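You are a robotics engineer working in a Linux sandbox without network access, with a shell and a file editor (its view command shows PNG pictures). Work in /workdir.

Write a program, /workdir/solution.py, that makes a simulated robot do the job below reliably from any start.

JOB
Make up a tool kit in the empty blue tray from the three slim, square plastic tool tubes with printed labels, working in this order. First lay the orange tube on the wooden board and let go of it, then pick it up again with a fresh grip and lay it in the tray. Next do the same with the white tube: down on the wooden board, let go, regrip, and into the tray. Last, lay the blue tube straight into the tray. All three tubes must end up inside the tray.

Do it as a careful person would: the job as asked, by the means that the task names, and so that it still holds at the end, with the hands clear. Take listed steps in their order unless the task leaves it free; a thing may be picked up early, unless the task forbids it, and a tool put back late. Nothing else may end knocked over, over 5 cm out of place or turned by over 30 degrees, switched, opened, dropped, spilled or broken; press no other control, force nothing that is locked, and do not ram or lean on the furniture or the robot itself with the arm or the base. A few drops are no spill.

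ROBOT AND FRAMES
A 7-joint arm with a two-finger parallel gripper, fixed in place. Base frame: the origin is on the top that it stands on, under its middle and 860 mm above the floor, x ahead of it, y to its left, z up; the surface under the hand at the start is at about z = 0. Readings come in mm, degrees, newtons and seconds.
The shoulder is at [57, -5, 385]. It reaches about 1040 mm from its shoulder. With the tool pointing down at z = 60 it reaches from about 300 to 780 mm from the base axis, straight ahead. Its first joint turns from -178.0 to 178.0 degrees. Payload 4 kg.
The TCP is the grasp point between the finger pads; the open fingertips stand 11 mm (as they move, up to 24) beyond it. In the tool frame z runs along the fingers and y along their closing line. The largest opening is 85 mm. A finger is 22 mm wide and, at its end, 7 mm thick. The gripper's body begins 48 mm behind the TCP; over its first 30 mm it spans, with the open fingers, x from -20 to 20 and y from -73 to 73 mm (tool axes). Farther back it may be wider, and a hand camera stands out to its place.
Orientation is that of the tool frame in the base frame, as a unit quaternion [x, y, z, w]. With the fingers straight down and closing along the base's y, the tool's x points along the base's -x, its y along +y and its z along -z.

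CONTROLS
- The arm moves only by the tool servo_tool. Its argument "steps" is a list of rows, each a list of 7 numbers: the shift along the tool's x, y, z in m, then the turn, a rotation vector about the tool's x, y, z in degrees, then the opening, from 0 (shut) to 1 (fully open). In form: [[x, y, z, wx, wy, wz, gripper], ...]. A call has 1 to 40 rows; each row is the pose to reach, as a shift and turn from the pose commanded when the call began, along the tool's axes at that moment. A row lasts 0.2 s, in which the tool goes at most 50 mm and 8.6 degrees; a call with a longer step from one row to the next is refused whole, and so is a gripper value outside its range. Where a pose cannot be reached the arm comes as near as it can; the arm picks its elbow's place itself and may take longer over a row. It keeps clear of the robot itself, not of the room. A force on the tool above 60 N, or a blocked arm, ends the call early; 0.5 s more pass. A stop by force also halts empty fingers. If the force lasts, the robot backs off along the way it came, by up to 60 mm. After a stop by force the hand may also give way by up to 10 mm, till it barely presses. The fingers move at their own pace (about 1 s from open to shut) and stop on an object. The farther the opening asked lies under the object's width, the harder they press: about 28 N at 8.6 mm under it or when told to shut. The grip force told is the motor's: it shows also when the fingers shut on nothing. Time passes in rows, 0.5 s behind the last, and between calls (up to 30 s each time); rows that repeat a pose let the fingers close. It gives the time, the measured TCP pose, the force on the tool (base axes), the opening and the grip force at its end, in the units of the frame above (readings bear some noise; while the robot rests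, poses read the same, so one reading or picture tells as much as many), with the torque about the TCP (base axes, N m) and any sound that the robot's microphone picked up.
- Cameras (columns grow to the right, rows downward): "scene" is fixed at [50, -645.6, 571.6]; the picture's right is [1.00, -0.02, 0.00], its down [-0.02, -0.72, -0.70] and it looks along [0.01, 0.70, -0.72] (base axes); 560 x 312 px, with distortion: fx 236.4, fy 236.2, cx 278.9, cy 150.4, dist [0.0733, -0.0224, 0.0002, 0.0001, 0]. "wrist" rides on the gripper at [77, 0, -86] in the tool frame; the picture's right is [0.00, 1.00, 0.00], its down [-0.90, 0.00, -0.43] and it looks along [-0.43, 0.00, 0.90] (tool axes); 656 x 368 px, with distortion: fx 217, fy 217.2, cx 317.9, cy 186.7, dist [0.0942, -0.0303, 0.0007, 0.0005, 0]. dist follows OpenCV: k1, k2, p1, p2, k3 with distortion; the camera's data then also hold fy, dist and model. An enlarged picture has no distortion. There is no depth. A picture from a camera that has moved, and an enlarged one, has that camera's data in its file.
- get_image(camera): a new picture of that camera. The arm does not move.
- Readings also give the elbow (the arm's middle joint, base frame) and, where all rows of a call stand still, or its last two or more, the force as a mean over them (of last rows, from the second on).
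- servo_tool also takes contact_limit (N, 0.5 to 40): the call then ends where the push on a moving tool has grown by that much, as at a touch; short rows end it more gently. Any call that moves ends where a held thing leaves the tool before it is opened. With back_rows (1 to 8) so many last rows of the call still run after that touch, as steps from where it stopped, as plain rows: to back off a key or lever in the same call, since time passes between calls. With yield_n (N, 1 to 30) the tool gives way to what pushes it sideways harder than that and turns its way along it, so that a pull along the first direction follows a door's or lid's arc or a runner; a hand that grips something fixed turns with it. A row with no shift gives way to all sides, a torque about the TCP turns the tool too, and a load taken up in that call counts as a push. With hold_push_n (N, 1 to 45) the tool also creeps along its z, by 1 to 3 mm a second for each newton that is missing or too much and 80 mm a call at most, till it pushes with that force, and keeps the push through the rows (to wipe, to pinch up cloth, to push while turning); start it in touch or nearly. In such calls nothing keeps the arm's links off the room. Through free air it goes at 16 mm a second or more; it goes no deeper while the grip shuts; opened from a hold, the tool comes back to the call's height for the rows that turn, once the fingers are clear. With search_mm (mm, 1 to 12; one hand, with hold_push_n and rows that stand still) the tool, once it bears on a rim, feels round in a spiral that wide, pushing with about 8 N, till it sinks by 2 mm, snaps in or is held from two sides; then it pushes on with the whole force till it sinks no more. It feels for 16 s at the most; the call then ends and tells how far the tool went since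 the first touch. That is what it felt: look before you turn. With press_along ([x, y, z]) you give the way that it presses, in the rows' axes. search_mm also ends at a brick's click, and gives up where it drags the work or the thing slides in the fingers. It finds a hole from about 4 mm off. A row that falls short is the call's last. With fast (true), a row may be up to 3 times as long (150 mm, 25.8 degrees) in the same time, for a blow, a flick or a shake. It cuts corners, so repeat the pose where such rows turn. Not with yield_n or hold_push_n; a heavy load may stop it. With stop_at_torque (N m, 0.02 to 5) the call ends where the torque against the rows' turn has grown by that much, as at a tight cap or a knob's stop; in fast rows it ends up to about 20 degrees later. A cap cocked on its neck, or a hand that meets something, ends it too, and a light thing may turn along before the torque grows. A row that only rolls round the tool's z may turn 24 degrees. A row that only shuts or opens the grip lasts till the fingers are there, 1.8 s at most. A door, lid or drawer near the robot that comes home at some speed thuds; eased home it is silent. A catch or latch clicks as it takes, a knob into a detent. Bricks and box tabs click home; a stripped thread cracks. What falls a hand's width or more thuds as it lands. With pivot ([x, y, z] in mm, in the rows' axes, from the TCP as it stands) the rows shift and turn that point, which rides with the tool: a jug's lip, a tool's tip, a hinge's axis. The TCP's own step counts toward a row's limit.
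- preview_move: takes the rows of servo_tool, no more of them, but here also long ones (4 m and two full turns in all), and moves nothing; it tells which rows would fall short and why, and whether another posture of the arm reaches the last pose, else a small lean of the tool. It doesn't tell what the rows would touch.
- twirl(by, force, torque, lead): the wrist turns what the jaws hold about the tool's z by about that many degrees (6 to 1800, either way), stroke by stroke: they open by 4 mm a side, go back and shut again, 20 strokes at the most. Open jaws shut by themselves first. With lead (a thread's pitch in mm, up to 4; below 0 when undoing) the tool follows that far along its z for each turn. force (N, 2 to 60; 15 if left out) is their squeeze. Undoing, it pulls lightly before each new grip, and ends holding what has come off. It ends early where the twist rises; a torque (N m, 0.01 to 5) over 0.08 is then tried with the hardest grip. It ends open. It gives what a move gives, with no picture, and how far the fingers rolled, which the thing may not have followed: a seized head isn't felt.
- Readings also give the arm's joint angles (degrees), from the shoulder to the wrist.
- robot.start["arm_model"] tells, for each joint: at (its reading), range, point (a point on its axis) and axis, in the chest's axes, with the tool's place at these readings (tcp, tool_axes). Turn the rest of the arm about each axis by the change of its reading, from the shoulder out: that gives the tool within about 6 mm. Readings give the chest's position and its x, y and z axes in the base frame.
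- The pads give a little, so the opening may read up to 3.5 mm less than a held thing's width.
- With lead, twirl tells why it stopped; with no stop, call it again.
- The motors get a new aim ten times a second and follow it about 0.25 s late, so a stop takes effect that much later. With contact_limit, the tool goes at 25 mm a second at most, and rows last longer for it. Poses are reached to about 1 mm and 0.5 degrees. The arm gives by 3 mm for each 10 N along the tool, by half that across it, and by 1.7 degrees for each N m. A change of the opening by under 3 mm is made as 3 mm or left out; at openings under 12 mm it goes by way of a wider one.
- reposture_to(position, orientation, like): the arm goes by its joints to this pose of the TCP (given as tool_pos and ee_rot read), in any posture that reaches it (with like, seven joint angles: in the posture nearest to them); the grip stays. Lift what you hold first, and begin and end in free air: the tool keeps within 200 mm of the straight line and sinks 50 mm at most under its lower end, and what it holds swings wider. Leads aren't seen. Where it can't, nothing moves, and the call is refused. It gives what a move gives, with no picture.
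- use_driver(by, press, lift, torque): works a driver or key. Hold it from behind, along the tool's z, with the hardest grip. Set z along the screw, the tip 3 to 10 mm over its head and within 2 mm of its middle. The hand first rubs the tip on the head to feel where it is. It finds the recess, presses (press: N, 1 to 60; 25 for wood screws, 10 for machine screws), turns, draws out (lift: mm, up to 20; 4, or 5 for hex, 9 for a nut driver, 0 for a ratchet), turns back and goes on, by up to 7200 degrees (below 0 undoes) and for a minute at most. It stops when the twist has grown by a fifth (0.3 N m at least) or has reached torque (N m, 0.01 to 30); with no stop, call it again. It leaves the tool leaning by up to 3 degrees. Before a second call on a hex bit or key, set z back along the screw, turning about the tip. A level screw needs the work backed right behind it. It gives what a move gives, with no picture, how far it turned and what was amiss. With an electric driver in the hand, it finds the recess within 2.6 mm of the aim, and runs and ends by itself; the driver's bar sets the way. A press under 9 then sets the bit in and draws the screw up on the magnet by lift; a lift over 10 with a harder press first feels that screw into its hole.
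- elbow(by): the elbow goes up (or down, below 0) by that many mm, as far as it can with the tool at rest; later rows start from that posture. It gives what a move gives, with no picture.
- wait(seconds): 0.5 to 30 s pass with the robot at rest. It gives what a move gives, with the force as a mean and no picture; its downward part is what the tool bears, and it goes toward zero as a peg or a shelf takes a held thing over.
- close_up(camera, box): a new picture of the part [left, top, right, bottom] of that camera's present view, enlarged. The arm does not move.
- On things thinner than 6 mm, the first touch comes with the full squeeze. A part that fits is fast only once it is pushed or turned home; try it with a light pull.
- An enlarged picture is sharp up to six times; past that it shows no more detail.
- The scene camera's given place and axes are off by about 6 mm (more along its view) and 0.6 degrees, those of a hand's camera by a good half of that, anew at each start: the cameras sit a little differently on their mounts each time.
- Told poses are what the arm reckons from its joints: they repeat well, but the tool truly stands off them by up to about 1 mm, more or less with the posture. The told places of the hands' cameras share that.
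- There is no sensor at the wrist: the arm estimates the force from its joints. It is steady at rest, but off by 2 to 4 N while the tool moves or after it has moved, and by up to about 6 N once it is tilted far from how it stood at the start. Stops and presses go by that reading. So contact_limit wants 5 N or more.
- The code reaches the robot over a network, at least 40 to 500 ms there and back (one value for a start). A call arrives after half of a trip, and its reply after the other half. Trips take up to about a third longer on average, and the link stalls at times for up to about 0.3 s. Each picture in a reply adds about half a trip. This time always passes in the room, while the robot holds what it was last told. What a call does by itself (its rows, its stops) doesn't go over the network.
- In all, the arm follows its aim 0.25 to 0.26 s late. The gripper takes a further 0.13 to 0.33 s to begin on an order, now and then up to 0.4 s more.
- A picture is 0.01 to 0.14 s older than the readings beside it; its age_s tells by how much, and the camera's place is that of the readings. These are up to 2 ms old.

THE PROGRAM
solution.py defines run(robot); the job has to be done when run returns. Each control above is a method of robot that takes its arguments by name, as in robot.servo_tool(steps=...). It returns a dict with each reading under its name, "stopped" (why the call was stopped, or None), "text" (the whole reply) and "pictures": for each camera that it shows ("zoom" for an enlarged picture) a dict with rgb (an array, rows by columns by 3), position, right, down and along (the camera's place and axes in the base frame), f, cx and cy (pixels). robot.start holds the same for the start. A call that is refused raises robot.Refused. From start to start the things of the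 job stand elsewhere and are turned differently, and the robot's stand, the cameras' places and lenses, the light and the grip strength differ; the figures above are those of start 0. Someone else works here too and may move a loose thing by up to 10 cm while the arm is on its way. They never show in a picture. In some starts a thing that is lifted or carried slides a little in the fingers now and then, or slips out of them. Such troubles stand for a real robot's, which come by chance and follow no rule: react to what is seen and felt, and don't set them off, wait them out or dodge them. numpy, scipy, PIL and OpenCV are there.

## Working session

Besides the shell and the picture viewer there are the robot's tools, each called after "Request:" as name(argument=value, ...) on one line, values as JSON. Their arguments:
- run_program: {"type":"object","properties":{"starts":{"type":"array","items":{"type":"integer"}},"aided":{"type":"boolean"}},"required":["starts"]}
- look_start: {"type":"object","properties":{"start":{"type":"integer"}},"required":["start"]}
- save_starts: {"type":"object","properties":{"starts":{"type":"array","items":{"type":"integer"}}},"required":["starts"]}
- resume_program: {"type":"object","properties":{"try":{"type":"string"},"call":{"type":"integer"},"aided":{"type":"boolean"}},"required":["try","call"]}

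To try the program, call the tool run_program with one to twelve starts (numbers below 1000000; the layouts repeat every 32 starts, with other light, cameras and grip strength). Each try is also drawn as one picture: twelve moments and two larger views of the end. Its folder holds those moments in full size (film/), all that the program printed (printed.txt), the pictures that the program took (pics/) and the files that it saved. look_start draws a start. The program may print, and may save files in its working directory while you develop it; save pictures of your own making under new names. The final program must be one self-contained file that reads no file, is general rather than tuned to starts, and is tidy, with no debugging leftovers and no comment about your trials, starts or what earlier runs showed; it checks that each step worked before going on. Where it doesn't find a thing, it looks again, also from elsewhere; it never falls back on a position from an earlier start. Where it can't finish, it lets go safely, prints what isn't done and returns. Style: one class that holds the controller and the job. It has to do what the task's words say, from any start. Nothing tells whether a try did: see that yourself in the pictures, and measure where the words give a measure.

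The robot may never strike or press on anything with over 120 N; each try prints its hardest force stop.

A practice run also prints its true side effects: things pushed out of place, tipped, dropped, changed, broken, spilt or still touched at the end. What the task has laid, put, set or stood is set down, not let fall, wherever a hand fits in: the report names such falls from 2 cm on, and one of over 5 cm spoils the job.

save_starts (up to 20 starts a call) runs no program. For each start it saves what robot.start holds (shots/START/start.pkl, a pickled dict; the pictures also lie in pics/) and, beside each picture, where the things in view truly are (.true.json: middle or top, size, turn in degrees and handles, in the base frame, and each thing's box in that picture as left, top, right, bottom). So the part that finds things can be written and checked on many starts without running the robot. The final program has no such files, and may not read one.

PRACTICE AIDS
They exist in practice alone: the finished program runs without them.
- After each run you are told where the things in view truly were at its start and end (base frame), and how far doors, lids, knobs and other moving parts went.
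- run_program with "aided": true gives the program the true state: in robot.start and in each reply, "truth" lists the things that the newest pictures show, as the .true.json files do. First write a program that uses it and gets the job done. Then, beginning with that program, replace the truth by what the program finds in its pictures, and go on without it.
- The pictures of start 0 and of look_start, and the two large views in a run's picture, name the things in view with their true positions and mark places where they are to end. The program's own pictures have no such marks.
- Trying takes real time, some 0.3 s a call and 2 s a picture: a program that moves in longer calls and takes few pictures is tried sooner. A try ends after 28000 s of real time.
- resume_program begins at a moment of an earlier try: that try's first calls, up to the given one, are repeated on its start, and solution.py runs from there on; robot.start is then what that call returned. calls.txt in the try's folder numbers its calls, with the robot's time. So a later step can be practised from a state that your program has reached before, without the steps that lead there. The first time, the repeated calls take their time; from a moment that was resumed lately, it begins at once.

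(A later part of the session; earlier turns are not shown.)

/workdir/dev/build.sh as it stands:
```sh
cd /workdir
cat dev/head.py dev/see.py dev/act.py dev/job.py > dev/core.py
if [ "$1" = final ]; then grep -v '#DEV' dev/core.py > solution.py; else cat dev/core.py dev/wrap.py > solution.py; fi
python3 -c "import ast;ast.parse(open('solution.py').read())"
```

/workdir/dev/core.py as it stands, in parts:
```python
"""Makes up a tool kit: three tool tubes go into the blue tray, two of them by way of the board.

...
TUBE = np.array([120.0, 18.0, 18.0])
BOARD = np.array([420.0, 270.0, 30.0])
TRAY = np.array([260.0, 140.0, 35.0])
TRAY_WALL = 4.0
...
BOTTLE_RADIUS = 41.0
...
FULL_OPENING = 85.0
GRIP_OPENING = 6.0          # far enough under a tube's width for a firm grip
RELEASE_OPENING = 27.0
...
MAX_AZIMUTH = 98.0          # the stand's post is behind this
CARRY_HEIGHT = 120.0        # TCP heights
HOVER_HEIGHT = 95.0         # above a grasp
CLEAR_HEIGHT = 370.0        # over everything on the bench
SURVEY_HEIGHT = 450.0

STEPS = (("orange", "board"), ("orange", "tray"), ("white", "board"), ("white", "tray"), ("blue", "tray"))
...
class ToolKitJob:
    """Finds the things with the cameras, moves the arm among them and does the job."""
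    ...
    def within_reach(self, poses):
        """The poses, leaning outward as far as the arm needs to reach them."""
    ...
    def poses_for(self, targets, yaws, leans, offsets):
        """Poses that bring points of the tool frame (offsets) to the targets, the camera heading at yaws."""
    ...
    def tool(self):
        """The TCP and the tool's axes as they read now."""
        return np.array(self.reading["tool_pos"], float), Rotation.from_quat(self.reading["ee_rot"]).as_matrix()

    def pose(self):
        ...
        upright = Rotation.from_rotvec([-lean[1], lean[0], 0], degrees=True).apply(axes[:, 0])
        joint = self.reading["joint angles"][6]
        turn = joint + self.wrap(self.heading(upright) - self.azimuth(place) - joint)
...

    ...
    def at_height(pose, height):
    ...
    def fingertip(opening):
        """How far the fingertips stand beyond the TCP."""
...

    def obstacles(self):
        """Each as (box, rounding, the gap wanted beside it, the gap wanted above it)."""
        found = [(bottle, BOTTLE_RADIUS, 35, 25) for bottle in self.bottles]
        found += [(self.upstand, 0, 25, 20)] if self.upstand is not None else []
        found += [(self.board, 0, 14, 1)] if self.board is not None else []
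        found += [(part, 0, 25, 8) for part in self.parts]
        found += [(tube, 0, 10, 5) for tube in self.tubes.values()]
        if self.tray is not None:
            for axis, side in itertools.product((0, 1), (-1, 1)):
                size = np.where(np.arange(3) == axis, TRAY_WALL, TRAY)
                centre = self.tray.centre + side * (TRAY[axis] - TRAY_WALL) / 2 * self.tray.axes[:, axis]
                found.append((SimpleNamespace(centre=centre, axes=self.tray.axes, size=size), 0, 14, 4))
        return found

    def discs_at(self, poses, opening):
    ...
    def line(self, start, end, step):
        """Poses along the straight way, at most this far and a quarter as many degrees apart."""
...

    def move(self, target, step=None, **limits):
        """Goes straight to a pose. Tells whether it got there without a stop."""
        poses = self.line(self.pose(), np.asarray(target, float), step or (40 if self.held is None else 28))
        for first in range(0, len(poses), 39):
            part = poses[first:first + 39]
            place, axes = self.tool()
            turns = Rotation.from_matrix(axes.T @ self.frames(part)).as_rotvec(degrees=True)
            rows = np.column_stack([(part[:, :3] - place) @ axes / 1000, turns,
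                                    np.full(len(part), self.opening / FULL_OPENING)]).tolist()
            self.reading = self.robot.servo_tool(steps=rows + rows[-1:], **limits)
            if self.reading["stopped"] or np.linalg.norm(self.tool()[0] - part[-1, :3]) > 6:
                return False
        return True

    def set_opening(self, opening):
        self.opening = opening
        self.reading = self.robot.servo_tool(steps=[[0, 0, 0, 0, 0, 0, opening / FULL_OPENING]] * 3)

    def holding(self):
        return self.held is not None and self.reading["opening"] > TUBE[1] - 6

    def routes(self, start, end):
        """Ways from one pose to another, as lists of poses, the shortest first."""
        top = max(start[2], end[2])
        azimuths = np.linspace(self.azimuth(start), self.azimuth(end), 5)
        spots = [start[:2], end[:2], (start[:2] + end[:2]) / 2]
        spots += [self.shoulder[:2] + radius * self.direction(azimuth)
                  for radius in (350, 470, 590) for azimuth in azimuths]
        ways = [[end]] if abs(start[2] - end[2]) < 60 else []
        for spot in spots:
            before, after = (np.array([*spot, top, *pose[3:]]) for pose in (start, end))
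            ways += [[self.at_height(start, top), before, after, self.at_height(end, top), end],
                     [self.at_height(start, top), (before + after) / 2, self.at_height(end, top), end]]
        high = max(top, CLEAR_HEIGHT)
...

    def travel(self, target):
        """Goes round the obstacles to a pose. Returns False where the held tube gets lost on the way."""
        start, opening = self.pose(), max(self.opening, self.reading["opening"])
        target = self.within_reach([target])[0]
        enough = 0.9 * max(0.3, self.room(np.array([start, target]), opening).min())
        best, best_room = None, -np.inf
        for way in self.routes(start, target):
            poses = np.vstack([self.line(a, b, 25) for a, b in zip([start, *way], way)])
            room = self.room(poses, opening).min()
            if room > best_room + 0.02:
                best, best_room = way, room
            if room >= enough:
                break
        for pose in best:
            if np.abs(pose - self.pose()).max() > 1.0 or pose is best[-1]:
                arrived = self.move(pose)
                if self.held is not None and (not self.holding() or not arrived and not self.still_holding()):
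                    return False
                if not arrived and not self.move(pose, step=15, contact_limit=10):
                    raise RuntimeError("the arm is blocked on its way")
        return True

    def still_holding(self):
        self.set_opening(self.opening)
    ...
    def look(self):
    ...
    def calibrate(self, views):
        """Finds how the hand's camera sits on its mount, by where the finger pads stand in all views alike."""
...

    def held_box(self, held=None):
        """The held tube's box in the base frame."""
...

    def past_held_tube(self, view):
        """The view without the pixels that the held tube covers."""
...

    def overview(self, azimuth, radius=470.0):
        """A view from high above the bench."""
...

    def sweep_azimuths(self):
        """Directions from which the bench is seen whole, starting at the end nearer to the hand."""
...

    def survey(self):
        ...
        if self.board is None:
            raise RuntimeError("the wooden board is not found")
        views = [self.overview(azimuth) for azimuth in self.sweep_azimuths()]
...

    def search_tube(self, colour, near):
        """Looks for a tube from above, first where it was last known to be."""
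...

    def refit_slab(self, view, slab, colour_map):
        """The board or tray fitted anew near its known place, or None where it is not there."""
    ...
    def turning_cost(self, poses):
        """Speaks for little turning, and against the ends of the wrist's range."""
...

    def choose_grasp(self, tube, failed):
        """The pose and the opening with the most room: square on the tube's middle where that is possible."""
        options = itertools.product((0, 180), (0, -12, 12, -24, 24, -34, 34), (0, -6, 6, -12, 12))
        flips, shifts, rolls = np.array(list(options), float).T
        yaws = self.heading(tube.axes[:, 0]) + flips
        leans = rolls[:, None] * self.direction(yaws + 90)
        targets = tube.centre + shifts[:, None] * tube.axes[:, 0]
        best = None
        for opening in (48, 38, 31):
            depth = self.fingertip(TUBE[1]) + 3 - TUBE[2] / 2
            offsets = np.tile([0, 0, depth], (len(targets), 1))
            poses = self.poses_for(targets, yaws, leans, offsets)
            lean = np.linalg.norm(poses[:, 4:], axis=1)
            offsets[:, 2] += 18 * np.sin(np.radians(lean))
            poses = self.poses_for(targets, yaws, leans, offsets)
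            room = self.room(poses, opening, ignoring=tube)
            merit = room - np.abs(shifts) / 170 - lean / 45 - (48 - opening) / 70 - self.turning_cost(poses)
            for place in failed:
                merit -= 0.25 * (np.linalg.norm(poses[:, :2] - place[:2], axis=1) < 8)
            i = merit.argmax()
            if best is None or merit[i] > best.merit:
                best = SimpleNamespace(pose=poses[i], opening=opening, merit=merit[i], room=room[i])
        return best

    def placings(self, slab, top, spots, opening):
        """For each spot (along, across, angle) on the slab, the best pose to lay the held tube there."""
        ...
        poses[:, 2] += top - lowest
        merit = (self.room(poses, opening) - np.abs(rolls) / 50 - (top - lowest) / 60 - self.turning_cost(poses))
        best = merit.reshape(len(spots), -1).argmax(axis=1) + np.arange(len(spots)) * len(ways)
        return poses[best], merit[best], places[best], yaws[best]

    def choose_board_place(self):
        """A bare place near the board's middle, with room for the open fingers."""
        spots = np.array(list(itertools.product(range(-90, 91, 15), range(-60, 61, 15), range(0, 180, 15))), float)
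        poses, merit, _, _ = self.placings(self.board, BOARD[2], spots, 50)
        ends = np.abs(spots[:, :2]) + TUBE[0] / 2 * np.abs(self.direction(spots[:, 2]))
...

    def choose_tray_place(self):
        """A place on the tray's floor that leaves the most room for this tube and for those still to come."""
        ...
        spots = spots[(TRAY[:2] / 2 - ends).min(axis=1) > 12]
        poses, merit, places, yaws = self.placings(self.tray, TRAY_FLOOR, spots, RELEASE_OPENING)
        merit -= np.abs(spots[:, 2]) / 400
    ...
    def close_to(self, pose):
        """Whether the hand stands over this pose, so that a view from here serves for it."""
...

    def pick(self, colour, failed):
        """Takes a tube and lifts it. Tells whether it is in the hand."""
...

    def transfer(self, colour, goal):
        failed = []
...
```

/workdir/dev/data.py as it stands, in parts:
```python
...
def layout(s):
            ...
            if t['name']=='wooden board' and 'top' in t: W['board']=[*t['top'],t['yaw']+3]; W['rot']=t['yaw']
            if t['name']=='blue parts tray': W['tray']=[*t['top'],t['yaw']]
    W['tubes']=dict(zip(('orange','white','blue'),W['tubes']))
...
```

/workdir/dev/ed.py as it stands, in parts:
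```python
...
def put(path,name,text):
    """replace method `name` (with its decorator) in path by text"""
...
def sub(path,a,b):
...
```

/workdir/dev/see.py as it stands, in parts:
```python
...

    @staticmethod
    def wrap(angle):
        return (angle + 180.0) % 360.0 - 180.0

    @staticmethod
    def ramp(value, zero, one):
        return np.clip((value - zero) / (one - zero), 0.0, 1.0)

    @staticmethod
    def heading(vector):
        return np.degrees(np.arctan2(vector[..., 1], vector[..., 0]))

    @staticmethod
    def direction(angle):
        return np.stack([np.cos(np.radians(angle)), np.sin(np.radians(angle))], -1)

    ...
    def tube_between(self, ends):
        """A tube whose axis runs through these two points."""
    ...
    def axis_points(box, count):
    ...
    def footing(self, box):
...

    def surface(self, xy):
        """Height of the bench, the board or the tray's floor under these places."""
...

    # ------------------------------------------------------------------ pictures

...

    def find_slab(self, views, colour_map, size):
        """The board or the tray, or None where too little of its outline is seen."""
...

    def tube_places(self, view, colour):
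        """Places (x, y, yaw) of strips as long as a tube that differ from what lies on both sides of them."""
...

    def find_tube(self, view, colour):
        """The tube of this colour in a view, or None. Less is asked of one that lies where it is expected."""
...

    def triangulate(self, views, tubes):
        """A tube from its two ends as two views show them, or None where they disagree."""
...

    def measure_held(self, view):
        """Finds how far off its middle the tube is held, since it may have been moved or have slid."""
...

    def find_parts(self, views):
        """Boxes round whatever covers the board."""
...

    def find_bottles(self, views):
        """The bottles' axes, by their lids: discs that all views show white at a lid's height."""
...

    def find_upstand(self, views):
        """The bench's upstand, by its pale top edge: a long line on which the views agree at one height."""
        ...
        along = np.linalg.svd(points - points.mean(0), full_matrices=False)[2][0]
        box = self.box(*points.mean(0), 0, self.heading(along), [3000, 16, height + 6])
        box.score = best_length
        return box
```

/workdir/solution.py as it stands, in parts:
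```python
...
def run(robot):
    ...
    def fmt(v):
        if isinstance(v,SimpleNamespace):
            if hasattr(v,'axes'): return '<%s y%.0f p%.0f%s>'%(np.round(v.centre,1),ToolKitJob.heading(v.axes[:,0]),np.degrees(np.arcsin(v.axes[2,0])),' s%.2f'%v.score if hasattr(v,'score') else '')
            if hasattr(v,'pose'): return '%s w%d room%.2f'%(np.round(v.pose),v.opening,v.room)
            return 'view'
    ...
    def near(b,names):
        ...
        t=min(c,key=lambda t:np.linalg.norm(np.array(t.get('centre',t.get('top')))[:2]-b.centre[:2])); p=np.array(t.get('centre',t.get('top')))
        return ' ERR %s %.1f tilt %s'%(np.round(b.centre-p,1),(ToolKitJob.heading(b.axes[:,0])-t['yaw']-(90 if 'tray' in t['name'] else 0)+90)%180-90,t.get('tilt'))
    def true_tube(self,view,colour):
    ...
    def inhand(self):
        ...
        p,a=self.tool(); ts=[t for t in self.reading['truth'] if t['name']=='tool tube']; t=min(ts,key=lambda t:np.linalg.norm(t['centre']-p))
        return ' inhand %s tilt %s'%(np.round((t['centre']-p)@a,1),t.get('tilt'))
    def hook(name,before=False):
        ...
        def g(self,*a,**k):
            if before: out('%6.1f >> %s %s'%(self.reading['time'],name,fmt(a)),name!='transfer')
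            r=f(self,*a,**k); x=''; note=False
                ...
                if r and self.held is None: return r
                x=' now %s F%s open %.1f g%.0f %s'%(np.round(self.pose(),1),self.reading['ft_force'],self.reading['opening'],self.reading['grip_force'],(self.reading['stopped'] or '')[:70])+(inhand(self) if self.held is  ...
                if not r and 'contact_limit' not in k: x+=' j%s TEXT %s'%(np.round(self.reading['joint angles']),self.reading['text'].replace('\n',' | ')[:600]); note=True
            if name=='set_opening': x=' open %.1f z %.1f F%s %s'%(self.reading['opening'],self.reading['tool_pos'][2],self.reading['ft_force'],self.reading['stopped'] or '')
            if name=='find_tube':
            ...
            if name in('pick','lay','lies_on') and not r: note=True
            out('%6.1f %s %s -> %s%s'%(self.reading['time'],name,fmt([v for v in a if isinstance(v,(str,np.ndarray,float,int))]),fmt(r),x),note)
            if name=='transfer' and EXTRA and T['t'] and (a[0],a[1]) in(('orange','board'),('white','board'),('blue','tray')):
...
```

```bash
cd /workdir && cp -r dev dev_old2 && cat > /tmp/e.py <<'E'
import sys; sys.path.insert(0,'dev')
from ed import *
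A='dev/act.py'; S='dev/see.py'; H='dev/head.py'
sub(H,'''CARRY_HEIGHT = 120.0        # TCP heights
HOVER_HEIGHT = 95.0         # above a grasp
CLEAR_HEIGHT = 370.0        # over everything on the bench
SURVEY_HEIGHT = 450.0
''','''TOUCH_FORCE = 8.0
HOVER_HEIGHT = 95.0         # of the TCP above a grasp
CARRY_HEIGHT = 120.0        # of the TCP above the bench, as are the next three
VIEW_HEIGHT = 215.0
CLEAR_HEIGHT = 370.0        # over everything on the bench
SURVEY_HEIGHT = 450.0

# What a tube has to score in a view to be worth a closer look, to be taken as found, and to be beyond doubt.
HINT, LIKELY, SURE = 0.4, 0.55, 0.72
''')
put(S,'find_tube','''
    def find_tube(self, view, colour, least=LIKELY):
        """The tube of this colour in a view, or None. Less is asked of one that lies where it is expected."""
        seen = self.against_tray(view)
        expected = self.tubes.get(colour)
        places = self.tube_places(seen, colour) + ([] if expected is None else [self.footing(expected)])
        found = [self.fit_tube(seen, colour, place) for place in places]
        for tube in found:
            tube.view = seen
            tube.score += 0.2 * (expected is not None and self.same_place(tube, expected))
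        self.dbg = found #DEV
        return self.best_tube(tube for tube in found if tube.score > least)

    @staticmethod
    def best_tube(tubes):
        return max((tube for tube in tubes if tube is not None), key=lambda tube: tube.score, default=None)
''')
put(S,'triangulate','''
    def triangulate(self, first, second):
        """A tube from where two views show its ends, or None where they disagree."""
        views = [first.view, second.view]
        way = 1 if first.axes[:, 0] @ second.axes[:, 0] > 0 else -1
        cameras = np.array([view.position for view in views])
        ends = []
        for rays in np.stack([self.axis_points(first, 2), self.axis_points(second, 2)[::way]], axis=1) - cameras:
            across = np.array([np.eye(3) - np.outer(ray, ray) / (ray @ ray) for ray in rays])
            ends.append(np.linalg.solve(across.sum(axis=0), np.einsum("nij,nj->i", across, cameras)))
        if abs(np.linalg.norm(ends[1] - ends[0]) - TUBE[0]) > 15:
            return None
        return self.fit_box(views, [view.lab for view in views], lambda p: self.tube_between(p.reshape(2, 3)),
                            np.ravel(ends), np.full(6, 3.0), (4, 2), 0.003)
''')
sub(S,'''    def surface(self, xy):''','''    @staticmethod
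    def same_place(box, other):
        return np.linalg.norm(box.centre - other.centre) < 12 and abs(box.axes[:, 0] @ other.axes[:, 0]) > 0.98

    def tray_walls(self):
        return [SimpleNamespace(centre=self.tray.centre + side * (TRAY[axis] - TRAY_WALL) / 2 * self.tray.axes[:, axis],
                                axes=self.tray.axes, size=np.where(np.arange(3) == axis, TRAY_WALL, TRAY))
                for axis in (0, 1) for side in (-1, 1)]

    def lying(self, tube):
        """The tube as it would lie flat on what is under it."""
        x, y, yaw = self.footing(tube)
        return self.box(x, y, float(self.surface(tube.centre)), yaw, TUBE)

    def surface(self, xy):''')
sub(S,'''        box = self.box(*points.mean(0), 0, self.heading(along), [3000, 16, height + 6])
        box.score = best_length
        return box
''','''        return self.box(*points.mean(0), 0, self.heading(along), [3000, 16, height + 6])

''')
sub(S,'''    def tube_places(self''','''    def refit_slab(self, view, slab):
        """The board or tray fitted anew near its known place, or None where it is not there."""
        colour_map, least = (self.wood, 0.45) if slab is self.board else (self.tray_blue, 0.68)
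        image = colour_map(view).astype(np.float32)
        box = self.fit_box([view], [image], lambda p: self.box(p[0], p[1], 0, p[2], slab.size),
                           self.footing(slab), np.array([4.0, 4.0, 1.5]), (8, 3), 0.001)
        edge = self.edge_contrast(view, image, box, 6)
        box.score = edge.total / max(edge.seen, 0.1) #DEV
        return box if edge.total > least * max(edge.seen, 0.1) else None

    def tube_places(self''')
put(A,'refit_slab','')
put(A,'obstacles','''
    def obstacles(self):
        """Each as (box, rounding, the gap wanted beside it, the gap wanted above it)."""
        found = [(bottle, BOTTLE_RADIUS, 35, 25) for bottle in self.bottles]
        found += [(part, 0, 15, 8) for part in self.parts]
        found += [(tube, 0, 10, 5) for tube in self.tubes.values()]
        if self.upstand is not None:
            found.append((self.upstand, 0, 25, 20))
        if self.board is not None:
            found.append((self.board, 0, 14, 1))
        if self.tray is not None:
            found += [(wall, 0, 14, 4) for wall in self.tray_walls()]
        return found
''')
put(A,'move','''
    def move(self, target, step=None, **limits):
        """Goes straight to a pose. Tells whether it got there without a stop."""
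        poses = self.line(self.pose(), np.asarray(target, float), step or (40 if self.held is None else 28))
        for first in range(0, len(poses), 39):
            part = poses[first:first + 39]
            place, axes = self.tool()
            turns = Rotation.from_matrix(axes.T @ self.frames(part)).as_rotvec(degrees=True)
            rows = np.column_stack([(part[:, :3] - place) @ axes / 1000, turns,
                                    np.full(len(part), self.opening / FULL_OPENING)]).tolist()
            self.reading = self.robot.servo_tool(steps=rows + rows[-1:], **limits)
            if self.held is not None and not self.gripping():
                self.put_held_tube_off()
                return False
            if self.reading["stopped"] or np.linalg.norm(self.tool()[0] - part[-1, :3]) > 6:
                return False
        return True

    def lower(self, pose, step):
        """Goes down to a pose by feel, trying a stop again gently. Returns how far above it the hand is held up."""
        held = self.held
        for attempt in range(4):
            height = self.pose()[2]
            arrived = self.move(pose, step, contact_limit=TOUCH_FORCE)
            if arrived or self.held is not held or attempt > 0 and height - self.pose()[2] < 2:
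                break
            step = 2.5
        return self.pose()[2] - pose[2]

    def rise(self, height=CARRY_HEIGHT):
        if self.pose()[2] < height - 10:
            self.move(self.at_height(self.pose(), height), step=20)
''')
put(A,'holding','''
    def gripping(self):
        """Whether the shut fingers stand a tube's width apart."""
        return TUBE[1] - 6 < self.reading["opening"] < TUBE[1] + 9

    def held_box(self, held=None):
        """The held tube's box in the base frame."""
        held = held or self.held
        place, axes = self.tool()
        return SimpleNamespace(centre=place + axes @ held.centre, axes=axes @ held.axes, size=held.size)

    def put_held_tube_off(self):
        """Notes that the tube is out of the hand, let go or lost, and expects it right below."""
        self.tubes[self.held.colour] = self.lying(self.held_box())
        self.held = None
''')
s=open(A).read(); i=s.rindex('    def held_box'); j=s.index('    def past_held_tube'); open(A,'w').write(s[:i]+s[j:])
put(A,'travel','''
    def travel(self, target):
        """Goes round the obstacles to a pose; it stops where a held tube gets lost."""
        start, opening = self.pose(), max(self.opening, self.reading["opening"])
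        target = self.within_reach([target])[0]
        enough = 0.9 * max(0.3, self.room(np.array([start, target]), opening).min())
        best, best_room = None, -np.inf
        for way in self.routes(start, target):
            poses = np.vstack([self.line(a, b, 25) for a, b in zip([start, *way], way)])
            room = self.room(poses, opening).min()
            if room > best_room + 0.02:
                best, best_room = way, room
            if room >= enough:
                break
        held = self.held
        for pose in best:
            if np.abs(pose - self.pose()).max() > 2.0 or pose is best[-1]:
                arrived = self.move(pose) or self.held is held and self.move(pose, 15, contact_limit=TOUCH_FORCE)
                if self.held is not held:
                    return
                if not arrived:
                    raise RuntimeError("the arm is blocked on its way")
''')
put(A,'still_holding','')
s=open(A).read(); s=s[:s.index('    def sweep_azimuths')]
s+='''    def close_view(self, place, unlike=None):
        """A view of a place from nearby; with unlike, from another side than that view."""
        if self.held is None:
            self.rise()
            self.opening = FULL_OPENING
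        options = itertools.product(range(0, 360, 20), (-30, 30, 90), (0, -70, 70, -140, 140), (0, 1))
        yaws, ahead, aside, high = np.array(list(options), float).T
        targets = np.column_stack([np.tile(place[:2], (len(yaws), 1)), np.where(high, CLEAR_HEIGHT, VIEW_HEIGHT)])
        poses = self.poses_for(targets, yaws, np.zeros((len(yaws), 2)), np.column_stack([ahead, aside, 0 * yaws]))
        merit = (2 * self.room(poses, self.opening) - self.turning_cost(poses) - 0.8 * high
                 - np.abs(ahead - 30) / 250 - np.abs(aside) / 600 - np.linalg.norm(poses[:, 4:], axis=1) / 100)
        if unlike is not None:
            tcp, axes = unlike.tool
            frames = self.frames(poses)
            cameras = poses[:, :3] + frames @ ((unlike.position - tcp) @ axes)
            merit += np.minimum(np.abs((cameras - unlike.position) @ axes[:, 1]), 120) / 250
            merit += 0.2 * np.abs(frames[:, :, 0] @ axes[:, 1])
        self.travel(poses[merit.argmax()])
        return self.past_held_tube(self.look())

    def sweep_azimuths(self):
        """Directions from which the bench is seen whole, starting at the end nearer to the hand."""
        azimuths = self.azimuth(self.board.centre) + np.array([-38, -12, 14, 36, 54, 70, 86])
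        azimuths = np.unique(np.clip(azimuths, -MAX_AZIMUTH, MAX_AZIMUTH))
        return azimuths[::-1] if self.azimuth(self.pose()) > azimuths.mean() else azimuths

    def survey(self):
        """Rises clear of everything and finds the things and the obstacles."""
        if not self.move(self.at_height(self.pose(), CLEAR_HEIGHT + 10), step=25):
            raise RuntimeError("the hand cannot rise from its start")
        self.board = self.find_slab([self.make_view(self.robot.start["pictures"]["scene"])], self.wood, BOARD)
        if self.board is None:
            self.board = self.search_slab("board", self.wood, BOARD, (0, -45, 45))
        views = [self.overview(azimuth) for azimuth in self.sweep_azimuths()]
        self.calibrate(views)
        self.board = self.find_slab(views, self.wood, BOARD) or self.board
        self.parts = self.find_parts(views)
        self.bottles = self.find_bottles(views)
        self.upstand = self.find_upstand(views)
        self.tray = (self.find_slab(views, self.tray_blue, TRAY)
                     or self.search_slab("tray", self.tray_blue, TRAY, self.sweep_azimuths()))
        for colour in ("orange", "blue", "white"):
            tube = self.best_tube([self.find_tube(view, colour) for view in views])
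            if tube is not None:
                self.tubes[colour] = tube

    def search_slab(self, name, colour_map, size, azimuths, near=None):
        """Looks for the board or the tray: closely round a place where one is given, then from high above."""
        views = []
        for _ in range(0 if near is None else 2):
            views.append(self.close_view(near, *views))
        slab = self.find_slab(views, colour_map, size) if views else None
        for azimuth in azimuths:
            slab = slab or self.find_slab([self.overview(azimuth, 560)], colour_map, size)
        if slab is None:
            raise RuntimeError(f"the {name} is not found")
        return slab

    def check_slab(self, name, view):
        """Makes sure where the board or the tray stands; if it has been moved, what lies on it has gone along."""
        slab, colour_map = (self.board, self.wood) if name == "board" else (self.tray, self.tray_blue)
        found = (self.refit_slab(view, slab)
                 or self.search_slab(name, colour_map, slab.size, self.sweep_azimuths(), slab.centre))
        if found.axes[:, 0] @ slab.axes[:, 0] < 0:
            found.axes = found.axes * [-1, -1, 1]
        if not self.same_place(found, slab):
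            turn = found.axes @ slab.axes.T
            for thing in (*self.tubes.values(), *self.parts):
                if self.inset(slab, thing.centre) > 0:
                    thing.centre, thing.axes = found.centre + turn @ (thing.centre - slab.centre), turn @ thing.axes
        elif name == "board":
            return
        slab.centre, slab.axes = found.centre, found.axes

    def check_neighbours(self, view, place, colour):
        """Notes where the other tubes round a place lie now, as far as the view shows them clearly."""
        for name, known in list(self.tubes.items()):
            if name != colour and np.linalg.norm((known.centre - place)[:2]) < 130:
                self.tubes[name] = self.find_tube(view, name, SURE) or known

    def look_closely(self, colour, place):
        """The tube round this place or None, seen from a second side where the first leaves a doubt."""
        view, tube = None, None
        for _ in range(2):
            view = self.close_view(place, view)
            self.check_neighbours(view, place, colour)
            tube = self.best_tube([tube, self.find_tube(view, colour)])
            if tube is not None and tube.score > SURE:
                break
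        return tube

    def search_tube(self, colour):
        """Looks for a tube round its last known place, then wherever a view from high above hints at it."""
        tube = self.look_closely(colour, self.tubes[colour].centre) if colour in self.tubes else None
        for azimuth in self.sweep_azimuths():
            if tube is None:
                hint = self.find_tube(self.overview(azimuth), colour, HINT)
                tube = hint and self.look_closely(colour, hint.centre)
        if tube is None:
            raise RuntimeError(f"the {colour} tube is not found")
        return tube

    def locate(self, colour, view=None):
        """Finds where a tube lies now: in this view if it shows it, and from two sides if it may not lie flat."""
        tube = self.tubes[colour] = view and self.find_tube(view, colour) or self.search_tube(colour)
        if self.may_be_propped(tube, colour, 0) or not self.lies_flat(tube):
            again = self.find_tube(self.close_view(tube.centre, tube.view), colour, HINT)
            solid = again and self.triangulate(tube, again)
            if solid is not None:
                self.tubes[colour] = self.lying(solid) if self.lies_flat(solid) else solid
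        return self.tubes[colour]

    def lies_flat(self, tube):
        ends = self.axis_points(tube, 2)
        return (ends[:, 2] - self.lying(tube).centre[2]).max() < 7

'''
open(A,'w').write(s)
J='dev/job.py'
put(J,'choose_grasp','''
    def choose_grasp(self, tube, failed):
        """The pose and the opening with the most room: square on the tube's middle where that is possible."""
        options = itertools.product((0, 180), (0, -12, 12, -24, 24, -34, 34), (0, -6, 6, -12, 12))
        flips, shifts, rolls = np.array(list(options), float).T
        yaws = self.heading(tube.axes[:, 0]) + flips
        slope = np.clip(np.degrees(np.arcsin(tube.axes[2, 0])), -25, 25) * self.direction(self.footing(tube)[2])
        leans = slope + rolls[:, None] * self.direction(yaws + 90)
        targets = tube.centre + shifts[:, None] * tube.axes[:, 0]
        offsets = np.tile([0, 0, self.fingertip(TUBE[1]) + 3 - TUBE[2] / 2], (len(targets), 1))
        askew = np.linalg.norm(self.poses_for(targets, yaws, leans, offsets)[:, 4:] - slope, axis=1)
        offsets[:, 2] += 18 * np.sin(np.radians(askew))
        poses = self.poses_for(targets, yaws, leans, offsets)
        cost = np.abs(shifts) / 170 + askew / 45 + self.turning_cost(poses)
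        for place in failed:
            cost += 0.25 * (np.linalg.norm(poses[:, :2] - place[:2], axis=1) < 8)
        grasps = []
        for opening in (48, 38, 31, 26):
            room = self.room(poses, opening, ignoring=tube)
            merit = 1 - (1 - room) ** 2 - (48 - opening) / 70 - cost
            i = merit.argmax()
            grasps.append(SimpleNamespace(pose=poses[i], opening=opening, merit=merit[i], room=room[i]))
        return max(grasps, key=lambda grasp: grasp.merit)
''')
sub(J,'def placings(self, slab, top, spots, opening):','def placings(self, slab, top, spots, opening, failed):')
sub(J,'''        merit = (self.room(poses, opening) - np.abs(rolls) / 50 - (top - lowest) / 60 - self.turning_cost(poses))
''','''        merit = self.room(poses, opening) - np.abs(rolls) / 50 - (top - lowest) / 60 - self.turning_cost(poses)
        for place in failed:
            merit -= 0.5 * self.ramp(np.linalg.norm(poses[:, :2] - place[:2], axis=1), 60, 10)
''')
sub(J,'def choose_board_place(self):','def choose_board_place(self, failed):')
sub(J,'def choose_tray_place(self):','def choose_tray_place(self, failed):')
sub(J,'BOARD[2], spots, 50)','BOARD[2], spots, 50, failed)')
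sub(J,'spots, RELEASE_OPENING)','spots, RELEASE_OPENING, failed)')
s=open(J).read(); s=s[:s.index('    def pick(')]
s+='''    def hover_over(self, grasp):
        self.rise()
        self.opening = grasp.opening
        self.travel(self.at_height(grasp.pose, max(grasp.pose[2] + HOVER_HEIGHT, CARRY_HEIGHT)))

    def approach(self, colour, failed):
        """Brings the open hand over a tube, as a fresh look shows it, and returns the grasp for it."""
        tube = self.tubes.get(colour) or self.locate(colour)
        self.hover_over(self.choose_grasp(tube, failed))
        for _ in range(6):
            before, tube = tube, self.locate(colour, self.look())
            grasp = self.choose_grasp(tube, failed)
            settled = self.close_to(grasp.pose) or self.same_place(before, tube)
            self.hover_over(grasp)
            if settled:
                return grasp
        raise RuntimeError(f"the {colour} tube is not seen at the same place twice")

    def take_hold(self, colour):
        """Notes how the tube sits between the fingers that have just shut on it."""
        place, axes = self.tool()
        tube = self.tubes.pop(colour)
        along = tube.axes[:, 0] @ axes
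        pitch = Rotation.from_euler("y", -np.arctan(along[2] / along[0])).as_matrix()
        self.held = SimpleNamespace(centre=(tube.centre - place) @ axes * [1, 0, 1], axes=pitch, size=TUBE,
                                    colour=colour, taken_at=self.pose())
        self.measure_held(self.look())

    def let_go(self, opening):
        self.set_opening(opening)
        if self.held is not None:
            self.put_held_tube_off()
        self.rise(max(self.pose()[2] + 60, CARRY_HEIGHT))

    def lift(self):
        """Lifts the held tube; one that lay far out on the bench is drawn inward as it rises."""
        self.move(self.at_height(self.pose(), self.pose()[2] + 12), step=8)
        if self.held is not None:
            start = self.pose()
            upright = self.at_height(start, max(start[2] + 40, CARRY_HEIGHT))
            inward = upright.copy()
            inward[:2] += (self.direction(self.heading(self.board.centre - start[:3]))
                           * np.clip(-self.inset(self.board, start) - 60, 0, 50))
            free = self.room(self.line(start, inward, 10), self.reading["opening"]).min() > 0.9
            self.move(inward if free else upright, step=20)

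    def pick(self, colour, failed):
        """Takes a tube and lifts it. Tells whether it is in the hand."""
        grasp = self.approach(colour, failed)
        short = self.lower(grasp.pose, 10)
        if short > (11 if failed else 7):
            failed.append(grasp.pose)
            self.rise()
            return False
        if short > 2:
            self.move(self.at_height(self.pose(), self.pose()[2] + 2))
        self.set_opening(GRIP_OPENING)
        if self.gripping():
            self.take_hold(colour)
        if self.held is None or abs(self.held.centre[0]) > TUBE[0] / 2 - 15:
            failed.append(grasp.pose)
            self.let_go(grasp.opening)
            return False
        self.lift()
        return self.held is not None

    def set_down(self, pose):
        """Lowers the held tube by feel. Tells whether it has come to rest at the height of this pose."""
        self.move(self.at_height(pose, pose[2] + 14), 8, contact_limit=TOUCH_FORCE)
        if self.held is not None:
            self.lower(self.at_height(pose, pose[2] - 12), 2.5)
        return self.held is not None and abs(self.pose()[2] - pose[2]) < 8

    def lay(self, goal):
        """Carries the held tube to the board or the tray, sets it down and lets go. Tells whether it got there."""
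        choose = self.choose_board_place if goal == "board" else self.choose_tray_place
        failed = []
        pose = choose(failed)
        for _ in range(8):
            self.travel(self.at_height(pose, CARRY_HEIGHT))
            if self.held is not None:
                view = self.look()
                self.measure_held(view)
                self.check_slab(goal, self.past_held_tube(view))
            if self.held is None:
                return False
            pose = choose(failed)
            if not self.close_to(pose) or self.pose()[2] > CARRY_HEIGHT + 20:
                continue
            self.travel(self.at_height(pose, CARRY_HEIGHT))
            if self.held is not None and self.set_down(pose):
                self.let_go(48 if goal == "board" else RELEASE_OPENING)
                return True
            failed.append(pose)
            self.rise()
            if self.held is not None:
                view = self.close_view(pose)
                self.check_slab(goal, view)
                self.check_neighbours(view, pose[:3], None)
            if self.held is None:
                return False
            pose = choose(failed)
        raise RuntimeError(f"no free place is found on the {goal}")

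    def rests_on(self, tube, goal):
        slab = self.board if goal == "board" else self.tray
        return self.lies_flat(tube) and self.inset(slab, self.corners(tube)).min() > 0

    def transfer(self, colour, goal):
        """One step of the job, tried again where the tube is missed, gets lost or ends up elsewhere."""
        failed = []
        for _ in range(12):
            if self.pick(colour, failed) and self.lay(goal):
                view = self.look()
                self.check_slab(goal, view)
                if self.rests_on(self.locate(colour, view), goal):
                    return
            else:
                tube = self.locate(colour)
                if goal == "tray" and self.rests_on(tube, goal) and self.choose_grasp(tube, failed).room < 0.25:
                    return
        raise RuntimeError(f"the {colour} tube could not be laid on the {goal}")

    def tubes_outside(self):
        """Looks into the tray from above and returns the colours of the tubes that do not lie in it."""
        view = self.close_view(self.tray.centre)
        self.check_slab("tray", view)
        return [colour for colour, goal in STEPS
                if goal == "tray" and not self.rests_on(self.locate(colour, view), goal)]

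    def give_up(self):
        """Lays a held tube back where it was taken from and lifts the hand clear."""
        if self.held is not None:
            pose = self.held.taken_at
            try:
                self.travel(self.at_height(pose, max(pose[2] + 40, CARRY_HEIGHT)))
            except RuntimeError:
                pose = self.pose()
            if self.held is not None:
                self.lower(self.at_height(pose, 15), 5)
                self.let_go(RELEASE_OPENING)
        self.rise(VIEW_HEIGHT)

    def run(self):
        steps = list(STEPS)
        try:
            self.survey()
            for _ in range(3):
                while steps:
                    self.transfer(*steps[0])
                    steps.pop(0)
                steps = [(colour, "tray") for colour in self.tubes_outside()]
                if not steps:
                    print("The orange, the white and the blue tube lie in the tray.")
                    return
            raise RuntimeError("the tubes do not stay in the tray")
        except (RuntimeError, self.robot.Refused) as trouble:
            undone = [f"laying the {colour} tube on the {goal}" for colour, goal in steps] or ["the last check"]
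            print(f"Stopped, because {trouble}. Not done: {', '.join(undone)}.")
            self.give_up()


def run(robot):
    ToolKitJob(robot).run()
'''
open(J,'w').write(s)
E
python3 /tmp/e.py && cat > dev/wrap.py <<'E'


import pickle as _pk, traceback as _tb, time as _time
np.set_printoptions(suppress=True,linewidth=200)
_run = run
def _scenario(self): pass
def run(robot):
    LOG=[]; T={'t':robot.start.get('truth')}; F=open('log.txt','w'); NOTE=[]
    def out(s,note=False):
        F.write(s+'\n'); F.flush()
        if note: NOTE.append(s[:70])
    def fmt(v):
        if isinstance(v,SimpleNamespace):
            if hasattr(v,'axes'): return '<%s y%.0f p%.0f%s>'%(np.round(v.centre,1),ToolKitJob.heading(v.axes[:,0]),np.degrees(np.arcsin(v.axes[2,0])),' s%.2f'%v.score if hasattr(v,'score') else '')
            if hasattr(v,'pose'): return '%s w%d room%.2f'%(np.round(v.pose),v.opening,v.room)
            return 'view'
        if isinstance(v,np.ndarray): return str(np.round(v))
        if isinstance(v,(list,tuple)): return '['+','.join(fmt(x) for x in v)+']'
        if isinstance(v,float): return '%.2f'%v
        return '' if callable(v) else str(v)
    def near(b,names):
        c=[t for t in T['t'] or [] if t['name'] in names and ('centre' in t or 'tray' in t['name'])]
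        if not c or b is None: return ''
        t=min(c,key=lambda t:np.linalg.norm(np.array(t.get('centre',t.get('top')))[:2]-b.centre[:2])); p=np.array(t.get('centre',t.get('top')))
        return ' ERR %s %.1f tilt %s'%(np.round(b.centre-p,1),(ToolKitJob.heading(b.axes[:,0])-t['yaw']-(90 if 'tray' in t['name'] else 0)+90)%180-90,t.get('tilt'))
    def inhand(self):
        ts=[t for t in self.reading.get('truth') or [] if t['name']=='tool tube']
        if not ts: return ''
        p,a=self.tool(); t=min(ts,key=lambda t:np.linalg.norm(t['centre']-p))
        return ' inhand %s tilt %s'%(np.round((t['centre']-p)@a,1),t.get('tilt'))
    def strip(v):
        if isinstance(v,SimpleNamespace): return SimpleNamespace(**{k:strip(x) for k,x in vars(v).items() if k!='view'})
        if isinstance(v,dict): return {k:strip(x) for k,x in v.items()}
        if isinstance(v,list): return [strip(x) for x in v]
        return v.copy() if isinstance(v,np.ndarray) else v
    def hook(name,before=False):
        f=getattr(ToolKitJob,name,None)
        if f is None: return
        def g(self,*a,**k):
            if before: out('%6.1f >> %s %s'%(self.reading['time'],name,fmt([v for v in a if isinstance(v,str)])),name not in('transfer','tubes_outside'))
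            held=self.held
            r=f(self,*a,**k); x=''; note=False
            if name=='look':
                T['t']=self.shot.get('truth')
                LOG.append(dict(pic=self.shot['pictures']['wrist'],truth=T['t'],reading={k:v for k,v in self.reading.items() if k not in('pictures','truth')},world=strip({k:v for k,v in vars(self).items() if k not in('robot','reading','shot','dbg')}),by=[s.name for s in _tb.extract_stack()[:-1] if s.name!='g'][-2:]))
                return r
            if name=='move':
                if r and held is None and 'contact_limit' not in k: return r
                x=' now %s F%s open %.1f g%.0f %s'%(np.round(self.pose(),1),self.reading['ft_force'],self.reading['opening'],self.reading['grip_force'],(self.reading['stopped'] or '')[8:45])+(inhand(self) if held is not None else '')
                if not r and 'contact_limit' not in k and self.held is held: x+=' j%s TEXT %s'%(np.round(self.reading['joint angles']),self.reading['text'].replace('\n',' | ')[:600]); note=True
                if self.held is not held: x+=' SLIP'; NOTE.append('SLIP %.0f'%self.reading['time'])
            if name=='set_opening': x=' open %.1f z %.1f F%s %s'%(self.reading['opening'],self.reading['tool_pos'][2],self.reading['ft_force'],self.reading['stopped'] or '')
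            if name in('find_tube','triangulate','locate'):
                if name=='find_tube' and 'survey' in [s.name for s in _tb.extract_stack()]: return r
                x=near(r,['tool tube'])+' #%d'%(len(LOG)-1)
                if r is None: x+=' cands '+fmt(sorted([t.score for t in self.dbg])[-2:])
            if name=='survey': x=' '.join(c+fmt(t) for c,t in self.tubes.items())+' cam %s'%np.round(self.camera_shift,1)
            if name=='measure_held': x=fmt(self.held)+(near(self.held_box(),['tool tube']) if self.held is not None else '')+' #%d'%(len(LOG)-1)
            if name in('refit_slab','find_slab'): x=near(r,['blue parts tray'] if r is not None and r.size[0]<300 else ['wooden board'])
            if name.endswith('_place'): x=' merit '+fmt(self.merit if not isinstance(self.merit,tuple) else [float(self.merit[0]),float(self.merit[1]),self.merit[2]])
            if name in('set_down',) and not r: note=True
            out('%6.1f %s %s -> %s%s'%(self.reading['time'],name,fmt([v for v in a if isinstance(v,(str,np.ndarray,float,int))]),fmt(r),x),note)
            if name=='survey': _scenario(self)
            return r
        setattr(ToolKitJob,name,g)
    for n in('look','move','set_opening','find_tube','triangulate','locate','survey','find_slab','refit_slab','find_bottles','find_upstand','find_parts','choose_grasp','choose_board_place','choose_tray_place','pick','lay','set_down','rests_on','measure_held'): hook(n)
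    for n in('transfer','search_tube','search_slab','tubes_outside','nudge'): hook(n,True)
    try: _run(robot)
    except Exception as e: out(_tb.format_exc()); NOTE.append('EXC '+repr(e))
    finally: _pk.dump(LOG,open('log.pkl','wb')); print(' | '.join(NOTE[:6]+['..%d'%len(NOTE)]+NOTE[6:][-1:]))
E
sh dev/build.sh && python3 -m pyflakes dev/core.py 2>&1 | head; grep -n "holding\|set_tray\|search_tray" dev/core.py
```

```text
python3.13: No module named pyflakes
```

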